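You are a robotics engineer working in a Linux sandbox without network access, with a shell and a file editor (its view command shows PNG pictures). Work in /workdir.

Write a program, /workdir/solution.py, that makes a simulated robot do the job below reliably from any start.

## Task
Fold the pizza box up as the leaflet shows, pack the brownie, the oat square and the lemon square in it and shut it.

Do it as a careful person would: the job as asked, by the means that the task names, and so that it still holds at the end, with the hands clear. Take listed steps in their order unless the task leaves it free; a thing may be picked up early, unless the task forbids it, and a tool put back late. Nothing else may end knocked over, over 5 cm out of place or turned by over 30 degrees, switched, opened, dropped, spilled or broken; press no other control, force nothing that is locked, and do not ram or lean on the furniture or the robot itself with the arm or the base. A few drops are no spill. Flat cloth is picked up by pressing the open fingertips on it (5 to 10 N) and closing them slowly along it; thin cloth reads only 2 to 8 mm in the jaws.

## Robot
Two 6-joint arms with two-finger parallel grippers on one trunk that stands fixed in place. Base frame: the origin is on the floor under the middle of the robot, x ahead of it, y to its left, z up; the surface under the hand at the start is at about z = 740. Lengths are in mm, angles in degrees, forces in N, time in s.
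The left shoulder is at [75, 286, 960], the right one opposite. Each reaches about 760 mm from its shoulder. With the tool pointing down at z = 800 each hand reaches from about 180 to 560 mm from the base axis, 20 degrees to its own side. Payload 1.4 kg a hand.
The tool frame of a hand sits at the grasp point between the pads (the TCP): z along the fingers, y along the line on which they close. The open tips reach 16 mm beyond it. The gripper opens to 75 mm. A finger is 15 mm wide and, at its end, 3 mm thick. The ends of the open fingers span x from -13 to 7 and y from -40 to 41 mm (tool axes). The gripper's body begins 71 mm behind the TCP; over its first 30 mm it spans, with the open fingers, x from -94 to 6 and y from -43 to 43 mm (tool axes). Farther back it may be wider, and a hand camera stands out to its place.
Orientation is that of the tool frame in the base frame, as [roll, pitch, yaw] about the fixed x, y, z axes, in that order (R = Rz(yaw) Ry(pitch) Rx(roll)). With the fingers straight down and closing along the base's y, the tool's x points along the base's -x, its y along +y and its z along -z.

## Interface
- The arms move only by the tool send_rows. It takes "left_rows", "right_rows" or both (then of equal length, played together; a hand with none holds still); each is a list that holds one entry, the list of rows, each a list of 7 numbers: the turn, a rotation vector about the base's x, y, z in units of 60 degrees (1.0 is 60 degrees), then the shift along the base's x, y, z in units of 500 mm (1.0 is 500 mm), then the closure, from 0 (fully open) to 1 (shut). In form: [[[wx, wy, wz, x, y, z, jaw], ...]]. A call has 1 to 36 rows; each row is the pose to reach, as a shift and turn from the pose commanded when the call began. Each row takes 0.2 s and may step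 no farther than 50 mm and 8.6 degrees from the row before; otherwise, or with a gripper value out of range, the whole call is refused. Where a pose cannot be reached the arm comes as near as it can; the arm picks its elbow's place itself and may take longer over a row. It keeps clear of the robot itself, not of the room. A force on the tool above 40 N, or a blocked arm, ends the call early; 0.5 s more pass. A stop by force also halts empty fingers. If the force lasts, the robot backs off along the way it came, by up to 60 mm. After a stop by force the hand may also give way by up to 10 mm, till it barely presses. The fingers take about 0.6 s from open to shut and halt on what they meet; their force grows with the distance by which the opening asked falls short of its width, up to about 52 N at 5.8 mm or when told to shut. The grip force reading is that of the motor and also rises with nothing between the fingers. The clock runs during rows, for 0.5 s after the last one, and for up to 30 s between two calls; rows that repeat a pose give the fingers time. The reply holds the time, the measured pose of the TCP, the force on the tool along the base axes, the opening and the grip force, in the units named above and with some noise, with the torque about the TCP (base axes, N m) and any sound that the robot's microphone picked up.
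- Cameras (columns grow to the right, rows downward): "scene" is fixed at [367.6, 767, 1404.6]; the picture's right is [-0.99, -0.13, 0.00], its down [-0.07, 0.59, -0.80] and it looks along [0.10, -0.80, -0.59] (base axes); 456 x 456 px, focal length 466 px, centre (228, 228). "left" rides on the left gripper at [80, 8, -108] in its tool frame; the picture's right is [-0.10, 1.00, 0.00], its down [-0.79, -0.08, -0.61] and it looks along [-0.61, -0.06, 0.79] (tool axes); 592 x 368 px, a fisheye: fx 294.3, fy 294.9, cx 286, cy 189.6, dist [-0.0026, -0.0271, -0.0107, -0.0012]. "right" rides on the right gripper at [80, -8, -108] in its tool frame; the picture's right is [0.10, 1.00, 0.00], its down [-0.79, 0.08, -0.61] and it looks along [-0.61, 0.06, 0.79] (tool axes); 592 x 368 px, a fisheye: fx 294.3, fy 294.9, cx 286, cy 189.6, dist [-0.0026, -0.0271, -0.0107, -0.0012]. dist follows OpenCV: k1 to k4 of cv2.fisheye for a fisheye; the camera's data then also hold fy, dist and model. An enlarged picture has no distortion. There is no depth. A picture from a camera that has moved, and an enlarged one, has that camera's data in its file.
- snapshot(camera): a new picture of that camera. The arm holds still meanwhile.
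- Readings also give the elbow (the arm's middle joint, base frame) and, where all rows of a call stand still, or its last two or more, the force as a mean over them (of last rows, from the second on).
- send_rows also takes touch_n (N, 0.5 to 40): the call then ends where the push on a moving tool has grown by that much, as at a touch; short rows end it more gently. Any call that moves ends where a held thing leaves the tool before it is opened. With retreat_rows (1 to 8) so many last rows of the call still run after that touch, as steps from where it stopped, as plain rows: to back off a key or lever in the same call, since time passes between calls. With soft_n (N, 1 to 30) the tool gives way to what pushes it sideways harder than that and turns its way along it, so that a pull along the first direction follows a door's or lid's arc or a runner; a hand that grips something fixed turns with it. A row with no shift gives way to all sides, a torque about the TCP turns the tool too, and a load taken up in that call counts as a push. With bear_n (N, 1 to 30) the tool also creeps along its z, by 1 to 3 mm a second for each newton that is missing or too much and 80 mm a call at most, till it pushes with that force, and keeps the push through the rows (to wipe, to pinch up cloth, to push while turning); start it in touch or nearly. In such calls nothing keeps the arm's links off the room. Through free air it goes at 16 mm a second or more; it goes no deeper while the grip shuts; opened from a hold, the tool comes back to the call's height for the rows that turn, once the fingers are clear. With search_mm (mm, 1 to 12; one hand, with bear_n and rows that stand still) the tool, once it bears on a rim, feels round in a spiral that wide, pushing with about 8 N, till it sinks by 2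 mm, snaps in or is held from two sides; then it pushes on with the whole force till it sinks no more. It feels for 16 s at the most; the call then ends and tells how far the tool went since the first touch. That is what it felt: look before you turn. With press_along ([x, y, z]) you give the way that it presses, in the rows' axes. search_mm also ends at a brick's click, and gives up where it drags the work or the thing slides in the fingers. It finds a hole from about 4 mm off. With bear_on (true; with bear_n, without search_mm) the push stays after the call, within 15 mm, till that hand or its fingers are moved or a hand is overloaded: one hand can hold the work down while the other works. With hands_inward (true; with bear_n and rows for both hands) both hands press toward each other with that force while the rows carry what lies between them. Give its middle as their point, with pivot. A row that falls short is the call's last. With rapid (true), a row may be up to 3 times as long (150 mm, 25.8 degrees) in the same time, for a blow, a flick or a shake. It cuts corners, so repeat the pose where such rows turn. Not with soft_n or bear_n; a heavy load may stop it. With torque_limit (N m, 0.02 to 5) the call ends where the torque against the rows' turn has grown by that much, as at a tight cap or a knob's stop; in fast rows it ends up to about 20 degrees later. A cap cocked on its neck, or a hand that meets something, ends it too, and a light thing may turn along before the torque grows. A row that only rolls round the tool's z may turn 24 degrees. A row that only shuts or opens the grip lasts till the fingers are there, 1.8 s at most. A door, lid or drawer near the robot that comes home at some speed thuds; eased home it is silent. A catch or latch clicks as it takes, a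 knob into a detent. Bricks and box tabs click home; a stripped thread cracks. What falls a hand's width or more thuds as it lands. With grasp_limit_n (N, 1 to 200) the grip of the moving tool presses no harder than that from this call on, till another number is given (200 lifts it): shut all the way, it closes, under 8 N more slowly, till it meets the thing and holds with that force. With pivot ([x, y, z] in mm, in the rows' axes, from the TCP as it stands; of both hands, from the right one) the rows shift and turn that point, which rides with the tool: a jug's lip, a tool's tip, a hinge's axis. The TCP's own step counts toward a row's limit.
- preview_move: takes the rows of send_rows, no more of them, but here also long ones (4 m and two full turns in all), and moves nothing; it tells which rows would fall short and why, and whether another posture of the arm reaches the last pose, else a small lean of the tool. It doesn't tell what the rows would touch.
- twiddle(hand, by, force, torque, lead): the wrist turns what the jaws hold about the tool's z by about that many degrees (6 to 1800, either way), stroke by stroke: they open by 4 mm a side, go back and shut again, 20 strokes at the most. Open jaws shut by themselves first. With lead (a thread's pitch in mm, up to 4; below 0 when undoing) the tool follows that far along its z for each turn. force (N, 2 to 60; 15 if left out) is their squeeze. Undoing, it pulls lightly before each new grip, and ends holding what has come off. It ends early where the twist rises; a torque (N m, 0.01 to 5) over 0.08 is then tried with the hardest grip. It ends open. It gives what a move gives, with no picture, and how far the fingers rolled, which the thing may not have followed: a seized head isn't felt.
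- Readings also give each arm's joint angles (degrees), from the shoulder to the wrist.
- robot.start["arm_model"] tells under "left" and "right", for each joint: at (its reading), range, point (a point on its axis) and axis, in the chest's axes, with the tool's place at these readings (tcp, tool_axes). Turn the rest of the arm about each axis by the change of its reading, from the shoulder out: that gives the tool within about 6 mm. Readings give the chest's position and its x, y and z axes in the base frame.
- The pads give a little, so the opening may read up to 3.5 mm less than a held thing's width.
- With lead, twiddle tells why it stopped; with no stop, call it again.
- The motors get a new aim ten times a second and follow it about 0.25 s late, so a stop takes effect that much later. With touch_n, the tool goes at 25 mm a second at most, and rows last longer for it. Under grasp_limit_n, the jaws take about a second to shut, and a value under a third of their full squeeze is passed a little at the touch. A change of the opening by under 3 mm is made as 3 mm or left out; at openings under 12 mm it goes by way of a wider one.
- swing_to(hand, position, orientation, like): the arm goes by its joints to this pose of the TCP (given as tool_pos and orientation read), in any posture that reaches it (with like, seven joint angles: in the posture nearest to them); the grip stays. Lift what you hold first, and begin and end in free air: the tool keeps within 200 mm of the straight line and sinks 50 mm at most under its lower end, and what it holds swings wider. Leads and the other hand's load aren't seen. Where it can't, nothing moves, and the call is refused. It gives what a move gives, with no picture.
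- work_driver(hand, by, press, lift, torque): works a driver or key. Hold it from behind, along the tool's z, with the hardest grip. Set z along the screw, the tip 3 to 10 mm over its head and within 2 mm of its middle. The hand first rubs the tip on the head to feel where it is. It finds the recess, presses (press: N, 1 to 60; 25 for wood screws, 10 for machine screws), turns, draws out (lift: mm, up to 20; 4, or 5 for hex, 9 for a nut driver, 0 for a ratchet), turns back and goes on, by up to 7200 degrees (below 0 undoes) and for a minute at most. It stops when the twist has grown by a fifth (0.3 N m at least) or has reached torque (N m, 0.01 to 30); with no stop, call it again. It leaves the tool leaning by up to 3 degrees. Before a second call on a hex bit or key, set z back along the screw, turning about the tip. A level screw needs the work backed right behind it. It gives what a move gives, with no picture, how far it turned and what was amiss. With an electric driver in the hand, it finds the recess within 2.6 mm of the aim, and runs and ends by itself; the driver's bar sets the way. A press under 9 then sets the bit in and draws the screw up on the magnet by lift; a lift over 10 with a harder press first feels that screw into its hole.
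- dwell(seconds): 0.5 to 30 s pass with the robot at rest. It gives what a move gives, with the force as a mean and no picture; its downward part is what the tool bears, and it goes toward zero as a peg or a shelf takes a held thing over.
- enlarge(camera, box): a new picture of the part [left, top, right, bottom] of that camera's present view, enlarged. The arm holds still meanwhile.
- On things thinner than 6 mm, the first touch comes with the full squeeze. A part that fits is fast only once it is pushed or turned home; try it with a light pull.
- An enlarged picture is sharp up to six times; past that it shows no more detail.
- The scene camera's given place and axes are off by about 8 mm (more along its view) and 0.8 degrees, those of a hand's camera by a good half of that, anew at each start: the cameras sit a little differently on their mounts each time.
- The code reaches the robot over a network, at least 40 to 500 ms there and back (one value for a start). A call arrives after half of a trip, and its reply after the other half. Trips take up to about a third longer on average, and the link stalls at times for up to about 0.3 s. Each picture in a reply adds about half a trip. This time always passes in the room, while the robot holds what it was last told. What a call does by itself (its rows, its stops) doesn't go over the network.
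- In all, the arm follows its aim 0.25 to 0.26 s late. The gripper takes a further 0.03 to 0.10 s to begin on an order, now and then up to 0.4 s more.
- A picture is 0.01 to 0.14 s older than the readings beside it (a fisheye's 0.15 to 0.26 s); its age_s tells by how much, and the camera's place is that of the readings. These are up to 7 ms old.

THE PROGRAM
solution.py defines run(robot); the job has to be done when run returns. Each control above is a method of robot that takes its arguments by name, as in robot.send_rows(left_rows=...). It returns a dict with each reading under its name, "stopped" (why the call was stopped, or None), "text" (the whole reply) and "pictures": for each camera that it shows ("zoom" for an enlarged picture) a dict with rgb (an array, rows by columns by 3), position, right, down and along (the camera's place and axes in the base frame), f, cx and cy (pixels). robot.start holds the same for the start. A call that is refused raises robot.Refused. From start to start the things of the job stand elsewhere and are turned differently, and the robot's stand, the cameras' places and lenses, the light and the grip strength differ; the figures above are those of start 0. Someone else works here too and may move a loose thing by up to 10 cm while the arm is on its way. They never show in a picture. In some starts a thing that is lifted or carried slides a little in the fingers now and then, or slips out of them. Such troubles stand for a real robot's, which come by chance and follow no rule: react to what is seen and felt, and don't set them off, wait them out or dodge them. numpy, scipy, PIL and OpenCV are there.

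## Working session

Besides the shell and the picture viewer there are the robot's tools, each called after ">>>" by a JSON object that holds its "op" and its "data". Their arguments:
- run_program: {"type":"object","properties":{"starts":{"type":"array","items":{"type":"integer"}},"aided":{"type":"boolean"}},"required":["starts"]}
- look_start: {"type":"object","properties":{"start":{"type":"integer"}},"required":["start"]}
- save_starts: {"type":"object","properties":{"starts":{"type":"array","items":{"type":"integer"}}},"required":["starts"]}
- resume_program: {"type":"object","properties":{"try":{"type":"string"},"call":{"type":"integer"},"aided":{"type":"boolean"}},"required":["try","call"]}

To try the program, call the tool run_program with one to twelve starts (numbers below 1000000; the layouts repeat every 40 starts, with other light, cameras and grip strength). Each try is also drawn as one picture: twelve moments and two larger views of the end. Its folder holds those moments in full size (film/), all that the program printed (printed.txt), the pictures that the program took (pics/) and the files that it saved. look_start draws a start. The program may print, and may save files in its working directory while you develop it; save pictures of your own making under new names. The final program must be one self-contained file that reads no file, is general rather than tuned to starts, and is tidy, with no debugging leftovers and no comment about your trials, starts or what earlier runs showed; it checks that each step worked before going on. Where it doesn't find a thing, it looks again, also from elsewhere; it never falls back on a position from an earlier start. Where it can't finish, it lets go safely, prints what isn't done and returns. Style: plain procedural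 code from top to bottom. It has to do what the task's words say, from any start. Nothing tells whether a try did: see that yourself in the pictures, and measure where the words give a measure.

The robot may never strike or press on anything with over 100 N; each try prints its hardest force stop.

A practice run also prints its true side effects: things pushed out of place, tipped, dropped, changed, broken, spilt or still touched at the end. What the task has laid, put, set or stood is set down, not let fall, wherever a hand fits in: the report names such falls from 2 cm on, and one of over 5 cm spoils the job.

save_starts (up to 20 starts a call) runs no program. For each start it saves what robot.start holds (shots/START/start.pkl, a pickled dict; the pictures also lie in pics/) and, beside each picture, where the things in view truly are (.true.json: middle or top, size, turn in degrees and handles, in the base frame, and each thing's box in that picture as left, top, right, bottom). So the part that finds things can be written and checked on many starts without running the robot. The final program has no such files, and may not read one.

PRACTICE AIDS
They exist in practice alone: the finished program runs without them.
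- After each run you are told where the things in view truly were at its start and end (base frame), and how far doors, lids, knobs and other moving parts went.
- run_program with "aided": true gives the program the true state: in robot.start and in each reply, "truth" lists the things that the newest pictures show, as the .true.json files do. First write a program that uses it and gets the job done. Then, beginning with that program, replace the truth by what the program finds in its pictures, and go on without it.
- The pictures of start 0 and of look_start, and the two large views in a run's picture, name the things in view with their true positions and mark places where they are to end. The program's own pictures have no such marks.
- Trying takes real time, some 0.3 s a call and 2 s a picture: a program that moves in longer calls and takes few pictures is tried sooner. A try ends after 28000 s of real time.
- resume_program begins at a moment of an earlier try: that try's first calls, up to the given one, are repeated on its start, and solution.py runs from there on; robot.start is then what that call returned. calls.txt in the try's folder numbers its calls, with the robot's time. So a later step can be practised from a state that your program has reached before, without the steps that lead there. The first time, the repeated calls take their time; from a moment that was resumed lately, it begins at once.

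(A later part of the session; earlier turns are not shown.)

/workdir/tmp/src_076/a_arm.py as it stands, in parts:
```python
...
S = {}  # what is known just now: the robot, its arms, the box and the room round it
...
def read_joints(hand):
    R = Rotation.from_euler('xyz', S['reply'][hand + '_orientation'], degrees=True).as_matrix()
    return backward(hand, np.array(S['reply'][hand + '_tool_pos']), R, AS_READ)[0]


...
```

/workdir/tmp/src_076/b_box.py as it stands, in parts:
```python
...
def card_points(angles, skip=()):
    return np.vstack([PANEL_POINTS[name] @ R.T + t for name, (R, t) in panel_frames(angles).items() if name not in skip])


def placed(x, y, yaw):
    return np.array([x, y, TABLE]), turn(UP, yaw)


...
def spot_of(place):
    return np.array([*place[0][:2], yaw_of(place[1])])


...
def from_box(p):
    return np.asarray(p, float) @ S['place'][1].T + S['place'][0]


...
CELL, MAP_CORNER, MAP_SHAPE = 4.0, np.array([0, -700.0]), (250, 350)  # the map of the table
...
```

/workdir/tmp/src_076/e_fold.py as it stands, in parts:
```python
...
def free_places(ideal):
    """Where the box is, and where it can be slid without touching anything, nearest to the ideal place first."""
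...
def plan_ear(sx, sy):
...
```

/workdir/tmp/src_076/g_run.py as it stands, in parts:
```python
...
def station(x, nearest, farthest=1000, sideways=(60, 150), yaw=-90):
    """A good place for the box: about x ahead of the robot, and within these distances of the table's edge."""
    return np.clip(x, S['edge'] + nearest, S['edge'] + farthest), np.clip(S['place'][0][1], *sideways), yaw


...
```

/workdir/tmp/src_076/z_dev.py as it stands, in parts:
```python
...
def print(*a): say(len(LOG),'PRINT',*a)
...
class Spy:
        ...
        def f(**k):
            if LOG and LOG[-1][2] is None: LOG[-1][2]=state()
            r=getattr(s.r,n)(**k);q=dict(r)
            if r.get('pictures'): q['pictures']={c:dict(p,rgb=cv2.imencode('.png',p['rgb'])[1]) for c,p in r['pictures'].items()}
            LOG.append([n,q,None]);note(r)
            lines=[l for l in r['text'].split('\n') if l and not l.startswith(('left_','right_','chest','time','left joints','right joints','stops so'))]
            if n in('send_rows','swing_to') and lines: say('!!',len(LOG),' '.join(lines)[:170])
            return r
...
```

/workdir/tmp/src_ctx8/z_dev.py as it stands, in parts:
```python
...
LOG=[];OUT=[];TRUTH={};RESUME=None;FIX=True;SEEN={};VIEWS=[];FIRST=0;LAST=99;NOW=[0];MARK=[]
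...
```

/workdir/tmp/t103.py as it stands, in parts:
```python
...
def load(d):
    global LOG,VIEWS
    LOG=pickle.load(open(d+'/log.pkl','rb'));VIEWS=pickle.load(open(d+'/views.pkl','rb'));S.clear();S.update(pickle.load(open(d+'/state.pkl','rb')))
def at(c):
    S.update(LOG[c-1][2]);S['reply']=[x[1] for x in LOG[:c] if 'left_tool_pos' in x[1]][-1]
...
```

```bash
cd /workdir && for s in 218 224; do echo "== $s"; grep -v '^[0-9]*   \.' runs/076_start$s/out.txt | awk '/===== creasing/{f=1} f' | grep -v 'glance . ok' | cut -c1-150; done
```

```text
== 218
261 ===== creasing the lid's wings and flap cpu86
261 => plan_flap right lid wing 32 False
261 drag 421,192,-88 -> 260,192,-90
269 look l q0.61 266,191,-89 
269 planned left score 23 n3 cpu2 t750 266,191,-89
271 glance l moved 0,0,0
271 PRINT Setback: the box has moved
274 look l q0.44 257,188,-89 rlw-2
276 look l q0.55 255,191,-89 rlw-4
276 => plan_flap right lid wing 32 False
276 planned left score 24 n1 cpu0 t765 255,191,-89
286 look l q0.38 258,191,-89 rlw4
288 look l q0.56 258,195,-88 rlw-4
288 => plan_flap right lid wing 32 False
288 planned left score 14 n1 cpu1 t794 258,195,-88
290 glance l moved 0,0,0
290 PRINT Setback: the box has moved
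293 look l q0.37 260,186,-88 rlw10
295 look l q0.60 262,189,-88 rlw-4
295 => plan_flap right lid wing 32 False
295 planned left score 14 n1 cpu1 t812 262,189,-88
!! 313 stopped in row 1 (left hand): the held thing left the tool; the commanded pose is now the measured one
319 look l q0.44 257,186,-88 rlw54
321 look l q0.53 256,191,-88 rlw54
321 => plan_flap left lid wing 32 False
321 planned left score 24 n1 cpu1 t875 256,191,-88
343 look l q0.54 252,179,-86 llw44
343 => plan_flap left lid wing 51 False
343 planned left score 21 n1 cpu1 t925 252,179,-86
345 glance l moved 0,0,0
345 PRINT Setback: the box has moved
349 look l q0.62 262,187,-88 llw47
349 => plan_flap left lid wing 51 False
349 planned left score 21 n1 cpu1 t938 262,187,-88
!! 356 stopped in row 2 (left hand): the force on the tool passed its limit at 40 N (the readings are from after the stop); the commanded pose is now 
356 PRINT Setback: stopped in row 2 (left hand): the force on the tool passed its limit at 40 N (the readings are from after the stop); the commanded 
361 look l q0.69 282,187,-89 llw59
361 => plan_flap lid flap 51 True
361 planned left score 18 n1 cpu1 t966 282,187,-89
!! 365 stopped in row 9 (left hand): the force on the tool passed its limit at 40 N (the readings are from after the stop); the commanded pose is now 
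365 PRINT Setback: stopped in row 9 (left hand): the force on the tool passed its limit at 40 N (the readings are from after the stop); the commanded 
!! 366 stopped in row 4 (left hand): the force on the tool passed its limit at 40 N (the readings are from after the stop); the commanded pose is now 
!! 368 stopped (left hand): the force on the tool passed its limit at 40 N (the readings are from after the stop); the commanded pose is now the measu
371 look l q0.73 284,190,-90 lf0
371 => plan_flap lid flap 51 True
371 planned left score 16 n1 cpu1 t986 284,190,-90
381 look l q0.43 266,193,-91 lf-4
383 look l q0.47 260,192,-90 lf10
386 look r q0.45 261,195,-91 lf2
388 look r q0.65 265,195,-91 lf0
388 => plan_flap lid flap 51 True
388 planned left score 18 n1 cpu1 t1036 265,195,-91
399 look l q0.50 256,189,-90 lf4
401 look l q0.80 256,191,-91 lf12
401 => plan_flap lid flap 51 True
401 planned left score 18 n1 cpu1 t1070 256,191,-91
423 look l q0.48 254,184,-89 lf39
425 look l q0.84 255,187,-90 lf42
425 => plan_flap lid flap 51 True
425 planned left score 18 n1 cpu1 t1140 255,187,-90
435 look l q0.51 259,182,-89 lf70
435 => plan_flap lid flap 51
435 planned left score 18 n1 cpu1 t1167 259,182,-89
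444 look l q0.86 263,183,-89 lf103
444 ===== raising the back wall and the lid cpu143
444 => plan_raise
444 drag 263,183,-89 -> 395,180,-102
451 look l q0.63 396,180,-102 
451 planned right score 28 n39 cpu3 t1224 396,180,-102
467 look l q0.72 406,177,-100 bw37 l13
467 ===== packing the cakes cpu148
476 cakes 4 530,-12,771,66 492,-93,771,60 456,-174,771,72 | true
479 look l q0.77 403,177,-100 bw36 l14
479 => plan_cake
479 planned right score 26 n1 cpu1 t1293 403,177,-100
482 cakes 1 528,-10,771,72 | true
493 => plan_cake
493 planned left score 11 n29 cpu5 t1324 403,177,-100
496 cakes 1 462,-70,771,60 | true
496 PRINT Setback: the cake has moved
502 cakes 2 376,178,762,78 | true
510 cakes 4 492,-93,771,60 456,-174,771,72 | true
513 look l q0.70 402,176,-101 bw36 l12
513 => plan_cake
513 planned left score 12 n27 cpu4 t1382 402,176,-101
515 cakes 1 484,-90,771,60 | true
524 => plan_cake
524 planned right score 20 n1 cpu1 t1411 402,176,-101
527 cakes 1 456,-174,771,72 | true
531 glance r moved 0,0,0
538 PRINT Setback: the box has moved
544 cakes 2 373,176,762,78 430,204,762,84 368,216,781,78 | true
554 cakes 4 378,178,759,78 434,195,771,0 441,-174,771,66 | true
556 look r q0.84 408,182,-101 bw36 l12
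556 => plan_cake
556 planned right score 18 n1 cpu1 t1483 408,182,-101
558 cakes 1 456,-176,771,72 | true
558 PRINT Setback: the cake has moved
563 cakes 2 376,178,762,78 434,207,762,84 | true
571 cakes 4 454,-177,771,72 | true
574 look l q0.73 403,176,-101 bw32 l17
574 => plan_cake
574 planned right score 19 n1 cpu1 t1526 403,176,-101
577 cakes 1 455,-176,771,72 | true
593 cakes 2 372,177,762,78 431,205,762,84 419,132,762,78 | true
595 look l q0.70 403,176,-101 bw36 l12
595 ===== shutting the lid cpu192
595 => plan_wings
595 drag 403,176,-101 -> 430,150,-90
602 look l q0.66 428,157,-89 
602 planned both score 18 n3 cpu3 t1590 428,157,-89
605 glance l moved 0,0,0
605 PRINT Setback: the box has moved
608 look l q0.58 429,155,-90 bw32 l17 llw58 rlw57 lf103
608 => plan_wings
608 planned both score 19 n1 cpu1 t1604 429,155,-90
635 look l q0.70 366,115,-68 bw39 l8 llw57 rlw59 lf102
637 look l q0.79 361,115,-67 bw36 l12 llw57 rlw61 lf103
637 => plan_wings
637 drag 361,115,-67 -> 430,150,-90
639 glance l moved 0,0,0
639 PRINT Setback: the box has moved
642 look l q0.57 371,117,-68 
642 drag 371,117,-68 -> 430,150,-90
649 look l q0.57 425,153,-90 
649 planned both score 15 n5 cpu6 t1713 425,153,-90
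652 glance l moved 0,0,0
652 PRINT Setback: the box has moved
655 look l q0.54 424,152,-92 bw30 l18 llw58 rlw57 lf100
655 => plan_wings
655 planned both score 14 n1 cpu1 t1728 424,152,-92
671 look l q0.74 428,152,-88 bw41 l12 llw59 rlw58 lf100
671 => plan_wings
671 planned both score 18 n1 cpu1 t1774 428,152,-88
697 look l q0.78 379,115,-67 bw38 l13 llw57 rlw62 lf102
699 look l q0.80 374,114,-66 bw37 l14 llw57 rlw62 lf101
699 => plan_wings
699 drag 374,114,-66 -> 430,150,-90
706 look l q0.59 436,155,-89 
706 planned both score 26 n3 cpu3 t1861 436,155,-89
709 glance l moved 0,0,0
709 PRINT Setback: the box has moved
711 look l q0.70 436,152,-90 bw39 l12 llw59 rlw58 lf100
711 => plan_wings
711 planned both score 26 n1 cpu1 t1874 436,152,-90
737 look l q0.78 391,115,-66 bw39 l13 llw57 rlw63 lf102
739 look l q0.77 387,114,-66 bw38 l14 llw55 rlw60 lf101
739 => plan_wings
739 drag 387,114,-66 -> 430,150,-90
746 look l q0.55 435,155,-89 
746 planned both score 25 n3 cpu3 t1966 435,155,-89
773 look l q0.60 309,82,-59 bw36 l15 llw55 rlw59 lf98
775 look l q0.75 305,79,-59 bw26 l26 llw59 rlw58 lf99
Traceback (most recent call last):
  File "solution.py", line 2205, in run
    try: main()
         ~~~~^^
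  File "solution.py", line 2172, in main
    try: step()
         ~~~~^^
  File "solution.py", line 2046, in <lambda>
    ('shutting the lid', lambda: shut_lid(station(365, 150)))]
                                 ~~~~~~~~^^^^^^^^^^^^^^^^^^^
  File "solution.py", line 1831, in shut_lid
    raise Unfinished('the lid does not stay shut')
<run_path>.Unfinished: the lid does not stay shut

775 end t2033 cpu292 
== 224
275 ===== creasing the lid's wings and flap cpu124
275 => plan_flap right lid wing 32 False
275 drag 399,28,-66 -> 242,140,-90
283 look r q0.57 246,140,-90 
283 planned left score 17 n3 cpu3 t808 246,140,-90
286 glance l moved 0,0,0
286 PRINT Setback: the box has moved
289 look l q0.88 248,137,-91 rlw4
289 => plan_flap right lid wing 32 False
289 planned left score 17 n1 cpu1 t823 248,137,-91
!! 307 stopped in row 14 (left hand): the held thing left the tool; the commanded pose is now the measured one
!! 308 stopped in row 3 (left hand): the held thing left the tool; the commanded pose is now the measured one
!! 309 stopped in row 3 (left hand): the held thing left the tool; the commanded pose is now the measured one
!! 310 stopped in row 3 (left hand): the held thing left the tool; the commanded pose is now the measured one
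310 PRINT Setback: stopped in row 3 (left hand): the held thing left the tool; the commanded pose is now the measured one
315 look l q0.87 249,128,-89 rlw61
315 => plan_flap left lid wing 32 False
315 drag 249,128,-89 -> 257,140,-102
322 look l q0.72 255,140,-101 
322 planned left score 11 n9 cpu3 t897 255,140,-101
332 look l q0.71 254,139,-101 llw8
332 => plan_flap left lid wing 51 False
332 planned left score 14 n1 cpu1 t921 254,139,-101
!! 346 stopped in row 6 (left hand): the held thing left the tool; the commanded pose is now the measured one
!! 347 stopped in row 4 (left hand): the held thing left the tool; the commanded pose is now the measured one
!! 348 stopped in row 3 (left hand): the held thing left the tool; the commanded pose is now the measured one
!! 349 stopped in row 2 (left hand): the held thing left the tool; the commanded pose is now the measured one
349 PRINT Setback: stopped in row 2 (left hand): the held thing left the tool; the commanded pose is now the measured one
354 look l q0.69 250,142,-101 llw54
354 => plan_flap lid flap 51 True
354 drag 250,142,-101 -> 257,170,-114
361 look l q0.65 258,168,-113 
361 planned right score 13 n38 cpu8 t988 258,168,-113
372 look r q0.72 257,173,-114 lf4
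372 => plan_flap lid flap 51 True
372 planned right score 13 n1 cpu1 t1013 257,173,-114
382 look r q0.80 240,183,-115 lf2
382 => plan_flap lid flap 51 True
382 drag 240,183,-115 -> 257,140,-114
390 look l q0.68 256,138,-113 
390 planned right score 9 n42 cpu9 t1058 256,138,-113
401 look r q0.74 252,142,-114 lf4
401 => plan_flap lid flap 51 True
401 planned right score 8 n52 cpu8 t1083 252,142,-114
411 look r q0.78 250,143,-115 lf4
411 => plan_flap lid flap 51 True
411 drag 250,143,-115 -> 242,155,-90
419 look l q0.67 244,152,-91 
419 drag 244,152,-91 -> 257,140,-114
426 look l q0.70 256,137,-113 
426 planned right score -15 n180 cpu30 t1165 256,137,-113
!! 441 stopped in row 14 (right hand): the held thing left the tool; the commanded pose is now the measured one
447 look r q0.69 264,139,-114 lf80
447 => plan_flap lid flap 51
447 drag 264,139,-114 -> 242,155,-90
456 look l q0.64 248,154,-90 
456 drag 248,154,-90 -> 257,140,-114
463 look l q0.67 254,138,-113 
463 planned right score -61 n180 cpu28 t1276 254,138,-113
473 look r q0.78 252,139,-113 lf103
473 ===== raising the back wall and the lid cpu229
473 => plan_raise
473 drag 252,139,-113 -> 365,109,-90
481 look l q0.76 365,108,-91 
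481 planned right score 28 n5 cpu2 t1344 365,108,-91
497 look l q0.73 367,107,-93 bw34 l8
497 ===== packing the cakes cpu233
506 cakes 4 245,-189,771,78 330,-217,771,66 414,-246,771,78 | true
508 look r q0.76 369,106,-93 bw30 l12
508 => plan_cake
508 planned right score 21 n1 cpu1 t1406 369,106,-93
510 cakes 1 245,-189,771,78 | true
521 => plan_cake
521 planned right score 13 n24 cpu4 t1433 368,107,-93
523 cakes 1 329,-217,771,66 | true
534 => plan_cake
534 planned right score 14 n1 cpu1 t1459 368,107,-93
536 cakes 1 414,-246,771,72 | true
551 cakes 2 341,103,762,0 399,141,762,0 396,69,762,84 336,54,762,84 | true
553 look r q0.75 372,106,-92 bw30 l12
553 ===== shutting the lid cpu246
553 => plan_wings
553 drag 372,106,-92 -> 365,46,-90
561 look l q0.58 363,48,-90 
561 planned both score 12 n28 cpu6 t1516 363,48,-90
564 glance l moved 0,0,0
564 PRINT Setback: the box has moved
566 look l q0.74 365,49,-90 bw30 l12 llw50 rlw61 lf103
566 => plan_wings
566 drag 365,49,-90 -> 350,46,-90
573 look l q0.66 351,47,-90 
573 planned both score 11 n46 cpu8 t1554 351,47,-90
576 glance l moved 0,0,0
576 PRINT Setback: the box has moved
579 look l q0.62 353,49,-90 bw30 l12 llw50 rlw64 lf102
579 => plan_wings
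579 drag 353,49,-90 -> 365,46,-90
586 look l q0.62 360,45,-90 
586 planned both score 15 n28 cpu7 t1597 360,45,-90
589 glance l moved 0,0,0
589 PRINT Setback: the box has moved
592 look l q0.61 362,48,-90 bw30 l12 llw50 rlw63 lf101
592 => plan_wings
592 planned both score 13 n1 cpu1 t1613 362,48,-90
620 look r q0.71 375,32,-84 bw44 l20 llw56 rlw65 lf102
620 => plan_wings
620 planned both score 30 n1 cpu1 t1680 375,32,-84
625 glance r moved 0,0,0
625 PRINT Setback: the box has moved
628 look r q0.71 375,31,-83 bw39 l25 llw54 rlw68 lf102
628 => plan_wings
628 planned both score 29 n1 cpu1 t1702 375,31,-83
650 look r q0.61 342,-15,-58 bw49 l25 llw54 rlw68 lf100
652 look r q0.69 342,-15,-58 bw48 l25 llw55 rlw68 lf102
652 => plan_wings
652 drag 342,-15,-58 -> 365,91,-90
660 look l q0.68 367,87,-90 
660 planned both score 24 n4 cpu3 t1792 367,87,-90
665 glance r moved 0,0,0
665 PRINT Setback: the box has moved
668 look r q0.79 369,87,-89 bw45 l29 llw58 rlw64 lf102
668 => plan_wings
668 planned both score 24 n1 cpu1 t1811 369,87,-89
689 look l q0.70 313,103,-98 bw48 l25 llw56 rlw65 lf102
691 look l q0.77 314,102,-98 bw50 l23 llw52 rlw67 lf101
Traceback (most recent call last):
  File "solution.py", line 2205, in run
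    try: main()
         ~~~~^^
  File "solution.py", line 2172, in main
    try: step()
         ~~~~^^
  File "solution.py", line 2046, in <lambda>
    ('shutting the lid', lambda: shut_lid(station(365, 150)))]
                                 ~~~~~~~~^^^^^^^^^^^^^^^^^^^
  File "solution.py", line 1831, in shut_lid
    raise Unfinished('the lid does not stay shut')
<run_path>.Unfinished: the lid does not stay shut

691 end t1865 cpu342 
```

```bash
cd /workdir && for s in 200 202 205 207 213 217 218 222 224 229 231 235; do echo "$s $(grep survey runs/076_start$s/out.txt | cut -c1-150)"; echo "    moved: $(grep -c 'glance . moved' runs/076_start$s/out.txt) ; shut: $(awk '/===== shutting/{f=1} f' runs/076_start$s/out.txt | grep -E 'look|glance . moved|planned' | sed -E 's/^[0-9]+ //; s/llw.*//; s/ n[0-9]+ cpu.*//; s/planned both score/P/; s/glance . moved.*/MOVED/; s/look //' | tr '\n' ';' | cut -c1-420)"; done
```

```text
200 46 survey [87, 76, 88, 82, 86, 86, 86, 85, 86, 87, 87, 88, 85, 89, 87, 87, 87, 89, 86, 87, 91] gauge None edge 276.0 -164 408,71,-52
    moved: 1 ; shut: l q0.70 422,120,-91 ;P 16;l q0.75 391,130,-92 bw34 l12 ;l q0.67 426,121,-91 ;P 20;l q0.76 406,136,-97 bw38 l12 ;l q0.65 425,123,-91 ;P 19;l q0.72 420,122,-90 bw90 l71 ;l q0.80 419,122,-88 bw90 l89 ;
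202 46 survey [88, 87, 89, 90, 87, 83, 88, 87, 84, 80, 89, 88, 90, 88, 86, 88, 89, 85, 87, 88, 91] gauge None edge 232.0 -164 386,134,-58
    moved: 0 ; shut: l q0.77 380,149,-90 ;P 18;r q0.86 379,150,-86 bw90 l71 ;l q0.81 380,148,-86 bw90 l89 ;
205 46 survey [89, 88, 83, 89, 85, 86, 88, 86, 86, 85, 87, 87, 87, 85, 84, 80, 83, 85, 87, 82, 86] gauge None edge 228.0 -164 355,112,-95
    moved: 0 ; shut: l q0.72 378,121,-102 ;P 12;l q0.75 378,119,-97 bw89 l72 ;l q0.69 380,117,-96 bw91 l89 ;
207 46 survey [85, 84, 86, 83, 87, 89, 87, 84, 82, 86, 88, 88, 89, 87, 88, 88, 90, 90, 87, 89, 89] gauge None edge 180.0 -164 332,111,-57
    moved: 0 ; shut: P 19;r q0.79 361,147,-91 bw90 l72 ;l q0.87 364,145,-91 bw91 l88 ;
213 46 survey [88, 85, 86, 89, 87, 87, 86, 88, 87, 86, 89, 84, 74, 85, 80, 89, 89, 87, 80, 85, 88] gauge None edge 164.0 -164 310,122,-95
    moved: 0 ; shut: 
217 46 survey [90, 86, 80, 83, 87, 86, 90, 85, 88, 87, 87, 88, 87, 86, 88, 85, 89, 84, 85, 73, 89] gauge None edge 164.0 -164 314,238,-108
    moved: 0 ; shut: 
218 46 survey [89, 88, 84, 88, 86, 88, 85, 81, 88, 29, 88, 87, 88, 84, 88, 88, 86, 84, 86, 86, 89] gauge None edge 280.0 -164 447,223,-88
    moved: 8 ; shut: l q0.66 428,157,-89 ;P 18;MOVED;l q0.58 429,155,-90 bw32 l17 ;P 19;l q0.70 366,115,-68 bw39 l8 ;l q0.79 361,115,-67 bw36 l12 ;MOVED;l q0.57 371,117,-68 ;l q0.57 425,153,-90 ;P 15;MOVED;l q0.54 424,152,-92 bw30 l18 ;P 14;l q0.74 428,152,-88 bw41 l12 ;P 18;l q0.78 379,115,-67 bw38 l13 ;l q0.80 374,114,-66 bw37 l14 ;l q0.59 436,155,-89 ;P 26;MOVED;l q0.70 436,152,-90 bw39 l12 ;P 26;l q0.78 391,115,-66 bw39 l13 ;l q0.77 
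222 46 survey [87, 83, 80, 85, 87, 84, 85, 82, 88, 82, 83, 87, 85, 86, 88, 86, 86, 90, 86, 84, 85] gauge None edge 180.0 -164 296,7,-78
    moved: 0 ; shut: l q0.64 363,68,-89 ;l q0.72 355,65,-89 ;l q0.69 382,64,-90 ;l q0.73 366,65,-89 ;P 3;r q0.87 362,63,-86 bw90 l72 ;l q0.83 363,61,-86 bw90 l89 ;
224 47 survey [81, 88, 87, 89, 86, 86, 91, 87, 84, 85, 86, 89, 86, 85, 90, 88, 89, 85, 85, 87, 90] gauge None edge 164.0 -164 381,66,-123
    moved: 6 ; shut: l q0.58 363,48,-90 ;P 12;MOVED;l q0.74 365,49,-90 bw30 l12 ;l q0.66 351,47,-90 ;P 11;MOVED;l q0.62 353,49,-90 bw30 l12 ;l q0.62 360,45,-90 ;P 15;MOVED;l q0.61 362,48,-90 bw30 l12 ;P 13;r q0.71 375,32,-84 bw44 l20 ;P 30;MOVED;r q0.71 375,31,-83 bw39 l25 ;P 29;r q0.61 342,-15,-58 bw49 l25 ;r q0.69 342,-15,-58 bw48 l25 ;l q0.68 367,87,-90 ;P 24;MOVED;r q0.79 369,87,-89 bw45 l29 ;P 24;l q0.70 313,103,-98 bw48 l25 ;l q0.7
229 46 survey [86, 88, 85, 86, 88, 85, 85, 87, 88, 87, 85, 80, 90, 87, 85, 84, 83, 87, 89, 77, 85] gauge None edge 172.0 -164 328,93,-100
    moved: 0 ; shut: l q0.66 366,53,-91 ;P 14;l q0.71 384,62,-95 bw85 l67 ;l q0.73 383,59,-95 bw90 l89 ;
231 46 survey [90, 82, 85, 86, 86, 87, 87, 88, 86, 85, 86, 88, 89, 89, 88, 88, 85, 86, 88, 86, 88] gauge None edge 180.0 -164 346,259,-98
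    moved: 0 ; shut: l q0.67 347,166,-90 ;P 24;l q0.79 349,167,-91 bw90 l71 ;l q0.78 349,166,-91 bw90 l89 ;
235 46 survey [87, 88, 88, 88, 88, 87, 88, 84, 88, 87, 88, 88, 87, 87, 81, 87, 85, 85, 90, 87, 85] gauge None edge 164.0 -164 310,78,-92
    moved: 1 ; shut: l q0.60 365,94,-90 ;P 22;MOVED;l q0.74 364,95,-90 bw34 l10 ;P 21;r q0.69 374,95,-104 bw90 l68 ;l q0.85 372,93,-104 bw89 l89 ;
```

```bash
cd /workdir && awk '$1>=608 && $1<=635' runs/076_start218/out.txt | cut -c1-150; echo; awk '$1>=592 && $1<=620' runs/076_start224/out.txt | cut -c1-150
```

```text
608 look l q0.58 429,155,-90 bw32 l17 llw58 rlw57 lf103
608 => plan_wings
608 planned both score 19 n1 cpu1 t1604 429,155,-90
611 glance l ok 0,0,0
613 glance r ok 0,0,0
614   . l -101,189,119 e1,6,-12 F1,7,-6 w35.6 r 102,189,119 e-0,-1,1 F-0,1,-2 w36.0 | 
615   . l -87,189,119 e-12,10,-10 F0,7,-6 w35.6 r 88,189,119 e19,1,-9 F1,-2,1 w36.0 | 
616   . l -82,187,121 e-7,9,-12 F-0,2,-3 w35.6 r 82,187,121 e10,1,-4 F-0,-0,0 w36.0 | 
617   . l -78,185,122 e0,7,-13 F1,3,-3 w35.6 r 78,185,122 e-0,-0,-1 F-2,0,-1 w36.0 | 
618   . l -76,185,123 e-0,4,-15 F2,0,-1 w35.6 r 76,185,123 e-2,0,0 F-1,-2,2 w36.0 | 
619   . l -74,184,123 e-0,6,-12 F3,-0,-0 w35.6 r 74,184,123 e-1,-1,1 F-2,-1,2 w36.0 | 
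620   . l -72,184,123 e-2,6,-12 F4,1,1 w35.6 r 72,184,123 e-2,-2,1 F-3,-1,2 w36.0 | 
621   . l -72,184,123 e-2,7,-12 F4,1,1 w35.6 r 72,184,123 e-2,-2,1 F-3,-1,2 w36.0 | 
622   . l -72,169,134 e-3,10,-9 F4,1,1 w35.6 r 72,169,134 e-5,-0,4 F-6,1,-1 w36.0 | 
623   . l -72,147,144 e-3,12,-9 F3,-1,0 w35.6 r 72,147,144 e-6,-2,3 F-6,1,-1 w36.0 | 
624   . l -72,125,150 e-4,14,-6 F3,-2,-1 w36.0 r 72,125,150 e-5,-5,0 F-6,1,-2 w36.0 | 
625   . l -72,101,153 e-4,13,-5 F3,-2,-2 w35.6 r 72,101,153 e-3,-8,-4 F-7,2,-2 w36.0 | 
626   . l -72,76,153 e-5,14,-6 F3,-2,-2 w43.4 r 72,76,153 e-4,-7,-6 F-6,1,-2 w43.4 | 
627   . l -72,51,148 e-2,10,-9 F4,-0,-3 w61.7 r 72,51,148 e-1,-6,-8 F-6,0,-2 w61.7 | 
628   . l -72,26,140 e0,10,-5 F3,-2,-2 w66.0 r 72,26,140 e-2,2,2 F-4,-2,-1 w66.0 | 
629   . l -72,1,128 e0,25,6 F2,-4,-4 w65.7 r 72,1,128 e-1,12,14 F-4,-4,-1 w66.0 | 
630   . l -72,-13,112 e3,32,15 F5,-3,-8 w65.7 r 72,-13,112 e-5,12,17 F-3,-3,-1 w65.7 | 
631   . l -72,-23,94 e12,35,27 F2,-4,-9 w62.0 r 72,-23,94 e-14,-14,3 F2,-1,1 w58.6 | 
632   . l -132,-39,128 e1,7,-10 F-2,-1,-0 w57.7 r 132,-39,128 e-1,-0,-0 F3,-1,2 w58.6 | 
635 look l q0.70 366,115,-68 bw39 l8 llw57 rlw59 lf102

592 look l q0.61 362,48,-90 bw30 l12 llw50 rlw63 lf101
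592 => plan_wings
592 planned both score 13 n1 cpu1 t1613 362,48,-90
595 glance l ok 0,0,0
597 glance r ok 0,0,0
598   . l -105,203,106 e-3,-4,-2 F1,2,-1 w35.7 r 98,200,110 e2,-7,-3 F-2,3,-3 w35.3 | 
599   . l -91,203,106 e-8,-1,-4 F0,0,-1 w35.7 r 84,200,110 e8,-4,-5 F0,-1,0 w35.3 | 
600   . l -84,200,110 e-2,-2,-5 F-0,-3,4 w35.7 r 80,199,111 e6,-2,-4 F-1,0,-0 w35.7 | 
601   . l -78,198,112 e3,-2,-2 F2,-2,3 w35.7 r 78,198,112 e4,-2,-3 F-2,1,-1 w35.7 | 
602   . l -76,197,113 e4,-2,-1 F3,-3,3 w36.0 r 76,197,113 e7,-1,-4 F-4,0,0 w35.7 | 
603   . l -74,197,113 e4,-2,-1 F5,-2,3 w36.0 r 74,197,113 e6,-1,-3 F-4,-1,1 w35.7 | 
604   . l -72,197,113 e4,-2,-1 F6,-1,2 w36.0 r 72,197,113 e5,-1,-3 F-5,-1,2 w35.7 | 
605   . l -72,197,113 e4,-2,-1 F6,-1,2 w36.0 r 72,197,113 e5,-1,-3 F-6,-1,2 w35.7 | 
606   . l -72,182,126 e5,-3,1 F9,1,-1 w36.0 r 72,182,126 e3,0,-1 F-9,1,-1 w35.7 | 
607   . l -72,158,141 e5,-3,1 F9,2,-2 w36.0 r 72,158,141 e2,2,1 F-10,2,-1 w35.7 | 
608   . l -72,135,149 e5,-1,3 F9,1,-2 w36.0 r 72,135,149 e3,2,1 F-9,2,-2 w35.7 | 
609   . l -72,110,153 e5,0,4 F8,1,-3 w36.0 r 72,110,153 e2,3,2 F-8,1,-2 w36.0 | 
610   . l -72,83,155 e4,-1,4 F8,-0,-3 w36.0 r 72,83,155 e1,2,4 F-7,0,-2 w35.7 | 
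611   . l -72,56,151 e5,-1,4 F6,-2,-2 w54.6 r 72,56,151 e1,1,3 F-9,2,-4 w54.2 | 
612   . l -72,30,144 e5,-5,1 F6,-2,0 w64.8 r 72,30,144 e1,-2,-1 F-8,1,-3 w64.8 | 
613   . l -72,3,131 e7,-7,2 F6,-1,-1 w64.8 r 72,3,131 e2,-5,-4 F-7,-1,-1 w64.8 | 
614   . l -72,-12,115 e9,-8,2 F2,-2,2 w64.4 r 72,-12,115 e2,-11,-8 F-4,-1,0 w64.8 | 
615   . l -72,-23,96 e15,-9,9 F1,-1,1 w61.6 r 72,-23,96 e-2,-13,-2 F-2,-0,-0 w60.5 | 
616   . l -72,-30,75 e19,-15,8 F-1,0,-0 w32.9 r 72,-30,75 e-5,-8,1 F-1,0,0 w30.8 | 
617   . l -126,-43,118 e-2,1,2 F-1,0,2 w32.9 r 132,-41,110 e2,2,1 F0,-0,0 w30.8 | 
620 look r q0.71 375,32,-84 bw44 l20 llw56 rlw65 lf102
620 => plan_wings
620 planned both score 30 n1 cpu1 t1680 375,32,-84
```

```bash
cd /workdir && cat src/b_box.py | sed -n 60,267p
```

```text
def placed(x, y, yaw):
    return np.array([x, y, TABLE]), turn(UP, yaw)


def yaw_of(R):
    return np.degrees(np.arctan2(R[1, 0], R[0, 0]))


def spot_of(place):
    return np.array([*place[0][:2], yaw_of(place[1])])


def to_box(p):
    return (p - S['place'][0]) @ S['place'][1]


def from_box(p):
    return np.asarray(p, float) @ S['place'][1].T + S['place'][0]


# ---------------------------------------------------------------- keeping clear

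# The arm as balls (x, y, z, radius): a finger and the gripper in the tool frame, the rest on its links.
FINGER = np.array([(0, 2, 8, 6), (-8, 5, -15, 13), (-15, 9, -44, 20), (-50, 10, -50, 15), (-82, 11, -56, 15)], float)
PALM = np.array([(-20, 22, -78, 24), (-68, 22, -78, 24), (-20, -22, -78, 24), (-68, -22, -78, 24), (-44, 0, -105, 32),
                 (-44, 0, -135, 32), (-44, 0, -166, 32), (92, 0, -120, 22), (20, 0, -118, 10), (55, 0, -119, 10)], float)
LIMBS = {3: np.array([(399, 0, 1319, 40), (399, 0, 1349, 44), (325, 0, 1284, 38), (362, 0, 1314, 38)], float),
         2: np.array([(x, 0, 1284, 35) for x in (275, 225, 175, 125, 80)], float),
         1: np.array([(80, 0, z, 40) for z in (1224, 1145, 1066)], float)}
RADII = np.vstack([FINGER, FINGER, PALM, *LIMBS.values()])[:, 3]
CELL, MAP_CORNER, MAP_SHAPE = 4.0, np.array([0, -700.0]), (250, 350)  # the map of the table


def balls(hand, q, w, errors=None):
    L = links(hand, q, errors)
    R, p = L[5][0] @ TOOL, L[5][0] @ TCP + L[5][1]
    finger = FINGER[:, :3] + np.asarray(w, float)[..., None, None] * [0, 0.5, 0] + 0 * p[..., None, :]
    tool = np.concatenate([finger, finger * [1, -1, 1], PALM[:, :3] + 0 * p[..., None, :]], -2)
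    limbs = [B[:, :3] @ inverse(L[i][0]) + L[i][1][..., None, :] for i, B in LIMBS.items()]
    return np.concatenate([tool @ inverse(R) + p[..., None, :]] + limbs, -2)


def aimed_balls(hand, Q, w, push=0):
    """The arm where the robot takes it to be sent."""
    return balls(hand, Q - misreading(hand, Q) + push, w, AS_READ)


def on_map(distances, P):
    cell = np.clip(((P[..., :2] - MAP_CORNER) / CELL + 0.5).astype(int), 0, np.array(MAP_SHAPE) - 1)
    return distances[cell[..., 0], cell[..., 1]]


def off_body(hand, B):
    """Least distance of the balls from the robot's chest and shoulder."""
    d = np.minimum(np.hypot(np.maximum(B[..., 0] - 161, 0), np.maximum(B[..., 2] - 857, 0)),
                   np.hypot(B[..., 0] - 60, B[..., 1] - 300 * SIGN[hand]) - 66)
    return (d - RADII)[..., :-6].min(-1) - S['margin']


def leeway(hand, B):
    """The score of a way for its distance from the robot's body: a close one is poor, but will do."""
    d = off_body(hand, B).min()
    return max(2 * d, min(d + 7, 1.5 * d + 9))


def room(B):
    """Least distance of the balls from the table and the things on it. Tall things tip easily, and count as nearer."""
    d = B[..., 2] - TABLE - 3 - RADII
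    d[..., [0, 1, 5, 6]] = 999
    for distances, top in S['things']:
        gap = np.hypot(on_map(distances, B), np.maximum(B[..., 2] - top, 0)) - RADII
        d = np.minimum(d, gap - np.clip(0.8 * gap, 0, 11) * (top > 800))
    return d.min(-1)


def off_card(B, skip=()):
    """Least distance of the balls from the panels that stand up."""
    P = card_points(S['angles'], skip)
    P = np.vstack([from_box(P[P[:, 2] > 8]), np.zeros(3)])
    return (np.minimum(cKDTree(P).query(B, distance_upper_bound=120)[0], 120) - RADII).min(-1)


def apart(B, other):
    """Least distance of the balls from those of the other arm, in any of its poses."""
    A, C = B.reshape(-1, 3).astype('f4'), other.reshape(-1, 3).astype('f4')
    d = np.sqrt(np.maximum((A * A).sum(1)[:, None] + (C * C).sum(1) - 2 * A @ C.T, 0))
    d -= np.tile(RADII, len(C) // len(RADII)).astype('f4')
    return (d.min(1).reshape(B.shape[:-1]) - RADII).min(-1)


def arm_now(hand):
    """The arm where it is and where it is aimed."""
    return np.array([balls(hand, S[hand]['aim'], S[hand]['w']), balls(hand, S[hand]['sent'], S[hand]['w'], AS_READ)])


def reach(hand, way):
    """Joint angles, their margins and the balls along a way, and the balls where its forces aim the arm."""
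    P, R = tool_poses(way)
    Q, margin = backward(hand, P, R)
    W = [k['w'] or 0 for k in way]
    push = overshoot(hand, Q, np.array([k['p'] for k in way]), np.array([k['F'] for k in way]))
    return Q, margin, balls(hand, Q, W), aimed_balls(hand, Q, W, push)


def between(points):
    return np.vstack([np.linspace(a, b, int(np.degrees(abs(b - a).max()) / 3.5) + 2)[1:]
                      for a, b in zip(points[:-1], points[1:])])


def raised(hand, p, R, z):
    """Joint angles at the highest place up to z over a pose that the arm reaches."""
    Q, margin = backward(hand, p + np.linspace(0, max(z - p[2], 0), 9)[:, None] * UP, R + np.zeros((9, 1, 1)))
    return Q[max(np.cumprod(margin > 2).sum() - 1, 0)]


def travel(hand, target, wait=0):
    """Go to a waypoint in free air by a route that keeps clear of everything."""
    arm, dice = S[hand], np.random.default_rng(0)
    w = arm['w'] if target['w'] is None else target['w']
    start, end = forward(hand, arm['aim']), (target['p'] - target['R'] @ target['off'], target['R'])
    goal, margin = backward(hand, *end)
    if margin < -1:
        raise Setback('a pose is beyond the %s arm' % hand)
    other, best = arm_now(OTHER[hand]), (-np.inf, None)
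    for attempt in range(160):
        heights = [0, 860, 900, 950][attempt] + np.zeros(2) if attempt < 4 else dice.uniform(800, 1000, 2)
        a, b = raised(hand, *start, heights[0]), raised(hand, *end, heights[1])
        middle = (a + b) / 2 + (attempt > 3) * dice.normal(0, [0.3, 0.35, 0.25, 0.3, 0.25, 0.2])
        Q = between([arm['aim'], a, np.clip(middle, Q_LOW + 0.1, Q_HIGH - 0.1), b, goal])
        B = balls(hand, Q, max(w, arm['w']))
        tips = forward(hand, Q)[0][:, 2] - 14 - TABLE
        clear = np.min([room(B) * 2, off_body(hand, aimed_balls(hand, Q, 75)) * 2, off_card(B) * 1.5,
                        apart(B, other) - 5, tips], 0)
        score = clear.min() - min(clear[0], clear[-1], 30)
        if score > best[0]:
            best = (score, Q)
        if score > -3:
            break
    if best[0] < -20:
        raise Setback('no clear way for the %s arm' % hand)
    p, R = forward(hand, np.vstack([arm['aim'], best[1]]))
    cost = np.cumsum(np.maximum(norm(np.diff(p, axis=0)) / 38, np.degrees(norm(rotvec(R[1:] @ inverse(R[:-1])))) / 7.2))
    at = np.linspace(0, cost[-1], int(cost[-1]) + 2)[1:]
    Q = np.array([np.interp(at, np.r_[0, cost], np.r_[first, column]) for first, column in zip(arm['aim'], best[1].T)]).T
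    arm['F'], arm['off'] = np.zeros(3), target['off']
    follow({hand: (Q, [w] * len(Q), 0)}, wait=wait)
    if arm['adrift']:
        swing_true(hand)


def park(hand):
    """Take a hand out of the way, to its own side of the box."""
    y = np.clip(SIGN[hand] * S['place'][0][1] + 310, 330, 560)
    target = pose([250, y * SIGN[hand], 975], turn(UP, SIGN[hand] * (y - 300) / 6) @ DOWN, 75)
    if norm(fingertips(hand) - target['p']) > 60:
        travel(hand, target)


def lift_off(hand, height=70, w=None):
    """Stop pushing and go straight up."""
    p, R = forward(hand, S[hand]['aim'])
    top = forward(hand, raised(hand, p, R, p[2] + height))[0]
    move(hand, [pose(p + R @ TIP, R, w, n=3), pose(top + R @ TIP, R)])


def recover():
    """After a setback: let go and lift clear, last the hand that holds the box down."""
    for hand in sorted(HANDS, key=lambda hand: norm(S[hand]['F'])):
        for _ in range(3):
            try:
                if fingertips(hand)[2] < 880 or S[hand]['F'].any():
                    lift_off(hand, w=min(opening(hand) + 20, 75) if opening(hand) > 1 else 0)
                if S[hand]['adrift']:
                    swing_true(hand)
                break
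            except (Setback, S['robot'].Refused):
                take_over(hand, opening(hand))


def attempt(action, *arguments):
    """Do something, and tell whether it went through without a setback."""
    try:
        action(*arguments)
        return True
    except (Setback, S['robot'].Refused) as setback:
        print('Setback:', setback)
        recover()
        return False


def merit(hand, way, skip=None):
    """How safely the arm goes a way on the box (under 0: not at all), and its balls on it, as reached and as aimed."""
    way = on_box(way)
    margin = backward(hand, *tool_poses(way))[1].min()
    if margin < 0:
        return 4 * margin - 20, None
    _, _, B, aimed = reach(hand, way)
    score = min(4 * margin, 2 * room(B).min(), leeway(hand, aimed))
    if skip is not None and score > 0:
        score = min(score, 3 * off_card(B, skip).min())
    return score, np.stack([B, aimed], 1)


def best_of(plans):
    return max(plans, key=lambda plan: plan[0])
```

```bash
cd /workdir && cat > tmp/t105.py <<'E'
exec(open('/workdir/tmp/t103.py').read().split("if __name__")[0])
np.set_printoptions(precision=1,suppress=True,linewidth=200)
s=int(sys.argv[1]);load(f'runs/076_start{s}');sx,sy={213:(1,-1),217:(-1,-1)}[s]
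print(spot_of(S['place']),S['edge'],S['margin'],{k:round(float(v)) for k,v in S['angles'].items() if v})
ideal=np.array(station(400, 140, 240, (70, 130), -99),float);print('ideal',ideal)
F=free_places(ideal);print(len(F));place=S['place'];out=[]
for spot in F[:60]:
    S['place']=placed(*spot);out.append(f"{spot[0]:.0f},{spot[1]:.0f},{spot[2]:.0f}:{plan_ear(sx,sy)[0]:.0f}")
print(' '.join(out))
S['place']=place
im=np.dstack([np.clip(d*4,0,255) for d,_ in S['things'][:3]]).astype('u1')
P=from_box(card_points(S['angles']));c=((P[:,:2]-MAP_CORNER)/CELL+.5).astype(int);im[c[:,0],c[:,1]]=(0,0,255)
cv2.imwrite(f'tmp/map{s}.png',cv2.resize(im[::-1,::-1],None,fx=2,fy=2,interpolation=0)[100:,:])
E
(python3 tmp/t105.py 213 > tmp/a.txt 2>&1 &); python3 tmp/t105.py 217; sleep 3; cat tmp/a.txt; python3 -c "
import cv2,numpy as np
cv2.imwrite('/workdir/tmp/maps.png',np.vstack([cv2.imread(f'/workdir/tmp/map{s}.png') for s in (213,217)]))"
cat > tmp/t106.py <<'E'
exec(open('/workdir/tmp/t103.py').read().split("if __name__")[0])
np.set_printoptions(precision=1,suppress=True,linewidth=200)
for s in (218,224):
    load(f'runs/076_start{s}');print(s,S['margin']);print(np.hstack([S['errors']['left'],S['errors']['right']]))
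    out=[]
    for c in range(2,len(LOG)):
        if LOG[c-1][0]=='snapshot' and 'left' in LOG[c-1][1]['pictures'] and LOG[c-1][2]:
            at(c);out.append((c,np.degrees(S['left']['sent']-read_joints('left'))))
    for c,d in out[::9]: print(c,d)
E
python3 tmp/t106.py
```

```text
[382.  209.7 -75.5] 164.0 6 {'left side': 86, 'left front ear': -14, 'left back ear': -14, 'right side': 86, 'right front ear': -13, 'right back ear': -11}
ideal [400. 130. -99.]
29
382,210,-76:-99 370,220,-87:-99 370,235,-87:-99 385,250,-87:-99 370,190,-75:-99 355,220,-87:-99 415,220,-75:-12 355,160,-75:-99 370,205,-75:-99 370,250,-87:-99 355,175,-75:-99 355,235,-87:-99 340,205,-87:-99 355,190,-75:-99 430,220,-75:-11 355,205,-75:-99 355,250,-87:-99 340,220,-87:-99 340,235,-99:-99 340,145,-75:-99 340,160,-75:-99 340,175,-75:-99 340,235,-87:-99 340,250,-99:-99 340,190,-75:-99 340,205,-75:-99 340,250,-87:-99 475,235,-75:-44 490,235,-75:-99
[341.1 127.7 -98.6] 164.0 6 {'left side': 87, 'left front ear': 83, 'left back ear': -12, 'right side': 87, 'right front ear': -7, 'right back ear': -12}
ideal [400.  127.7 -99. ]
20
341,128,-99:-45 340,113,-99:-44 340,98,-99:-43 340,83,-99:-42 340,128,-111:-99 340,143,-111:-99 340,98,-87:-63 340,158,-111:-99 340,83,-87:-99 340,173,-111:-99 355,173,-123:-99 355,188,-123:-99 355,203,-123:-99 355,218,-123:-99 340,173,-123:-99 340,188,-123:-99 355,233,-123:-99 340,203,-123:-99 340,218,-123:-99 340,233,-123:-99
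218 6
[[  0.7   1.2   0.3   7.2   1.7  -0.6   0.3   0.7  -0.7  -0.3   0.6  -0.6]
 [  0.    0.    0.2   0.    0.3   0.    0.    0.    0.2   0.   -0.2   0. ]
 [  0.    0.    0.    0.7   0.1   0.5   0.    0.    0.    0.    0.1   0.4]
 [ -0.   -0.1  -1.1   0.1  -0.7   0.3  -0.4  -0.1  -0.2  -0.3  -0.3   0.1]
 [ -3.5  -3.    3.2   0.4  -0.2   0.1  -1.7   2.6   1.4   0.2   0.4  -0.1]
 [ 32.2 -10.2 -12.8   0.5  -2.5   0.    1.3  -0.4  -3.9  -0.3  -1.3   0. ]]
5 [ 0.2 -0.6  0.5 -0.5  0.3 -0.5]
23 [-0.3  1.   0.3 -0.9 -0.4  0.7]
89 [ 0.5  0.7 -0.3 -0.3 -0.4 -0.5]
135 [ 0.3  1.3 -0.8  0.7 -0.2  0.4]
192 [ 0.4 -0.9  0.4 -0.6  0.5  0.2]
243 [ 0.3  1.  -0.  -0.1  0.3 -0.1]
290 [-0.   1.1 -0.1  0.1 -0.5 -0.3]
349 [ 0.3  0.7 -0.3  0.3  0.3 -0.3]
399 [-0.4 -0.4 -2.8  4.8 -1.  -0.7]
446 [ 1.7 -3.6  0.2  3.3  2.4  1.1]
542 [ 1.  -0.2 -1.3  3.7  1.6  0.9]
608 [ 1.3 -3.   0.9 -0.1  2.5 -0.1]
655 [ 1.3 -1.9  0.9 -0.1  2.4  0. ]
711 [ 0.4 -3.6  1.1 -0.7  0.5  0.1]
224 6
[[ -0.5   0.5   0.3  -6.4  -1.3  -1.8  -0.5   1.1  -0.    0.9   0.3   3.8]
 [  0.    0.    0.2   0.    0.1   0.    0.    0.    0.2   0.   -0.1   0. ]
 [  0.    0.    0.    0.1   0.1   0.1   0.    0.    0.    0.1   0.1   0.2]
 [ -0.3  -0.1  -0.7  -0.9  -0.6  -0.   -0.1   0.2  -0.3  -0.5  -0.3   0.1]
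 [  0.4  -0.5   5.2   0.1   0.    0.   -4.3  -2.6   6.6   0.2   0.2   0.2]
 [-19.4   1.3   2.3  -0.   -1.2   0.    8.9   6.8  -1.7  -0.2  -1.5   0. ]]
5 [ 0.   1.2 -0.3 -0.2 -0.5  0.3]
23 [-0.2 -0.4  0.6 -0.9 -0.4  0.4]
90 [ 0.2  1.   0.  -0.2  0.3 -0.6]
137 [-0.2 -0.8 -0.5  0.3  0.1  0.6]
190 [ 0.2 -0.9  0.3  0.5  0.3 -0.4]
242 [ 0.2 -0.6 -0.5  0.3 -0.5  0.3]
315 [ 0.2  1.1 -1.3  1.   0.3  0.6]
385 [-0.   0.4  0.6 -0.2 -0.2  0.1]
463 [-0.3 -0.8 -0.4  0.5 -0.4  0.3]
568 [-0.4  0.7 -0.4  0.3 -0.3  0.4]
623 [ 0.   0.8  0.4 -0.8  0.   0.3]
```

View /workdir/tmp/maps.png

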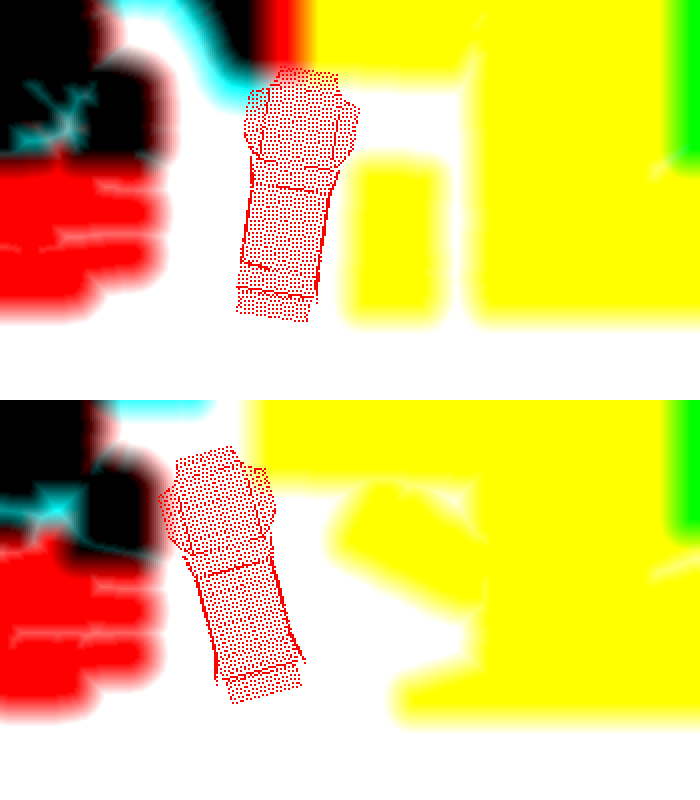

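```bash
cd /workdir && ls runs/*_start{13,17,53,57,93,97,133,137}/map.png 2>/dev/null; python3 - <<'E'
import cv2,numpy as np,glob
ims=[cv2.resize(cv2.imread(glob.glob(f'/workdir/shots/{s}/pics/*scene.png')[0]),(456,456)) for s in (13,17)]
ms=[cv2.imread(f) for f in sorted(glob.glob('/workdir/runs/07[3-6]_start*/map.png')) if int(f.split('start')[1].split('/')[0])%40 in (13,17,19,22,24,29)]
print([f for f in sorted(glob.glob('/workdir/runs/07[3-6]_start*/map.png')) if int(f.split('start')[1].split('/')[0])%40 in (13,17,19,22,24,29)])
ms=[cv2.resize(m,(304,217)) for m in ms];ms+= [0*ms[0]]*(-len(ms)%3)
cv2.imwrite('/workdir/tmp/maps.png',np.vstack([np.hstack(ims)]+[np.hstack(ms[i:i+3]) for i in range(0,len(ms),3)]))
E
```

```text
runs/059_start13/map.png
runs/070_start13/map.png
runs/070_start17/map.png
runs/071_start53/map.png
runs/071_start57/map.png
runs/074_start93/map.png
runs/074_start97/map.png
['/workdir/runs/074_start62/map.png', '/workdir/runs/074_start93/map.png', '/workdir/runs/074_start97/map.png', '/workdir/runs/074_start99/map.png', '/workdir/runs/075_start104/map.png', '/workdir/runs/075_start109/map.png', '/workdir/runs/075_start139/map.png', '/workdir/runs/076_start213/map.png', '/workdir/runs/076_start217/map.png', '/workdir/runs/076_start222/map.png', '/workdir/runs/076_start224/map.png', '/workdir/runs/076_start229/map.png']
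```

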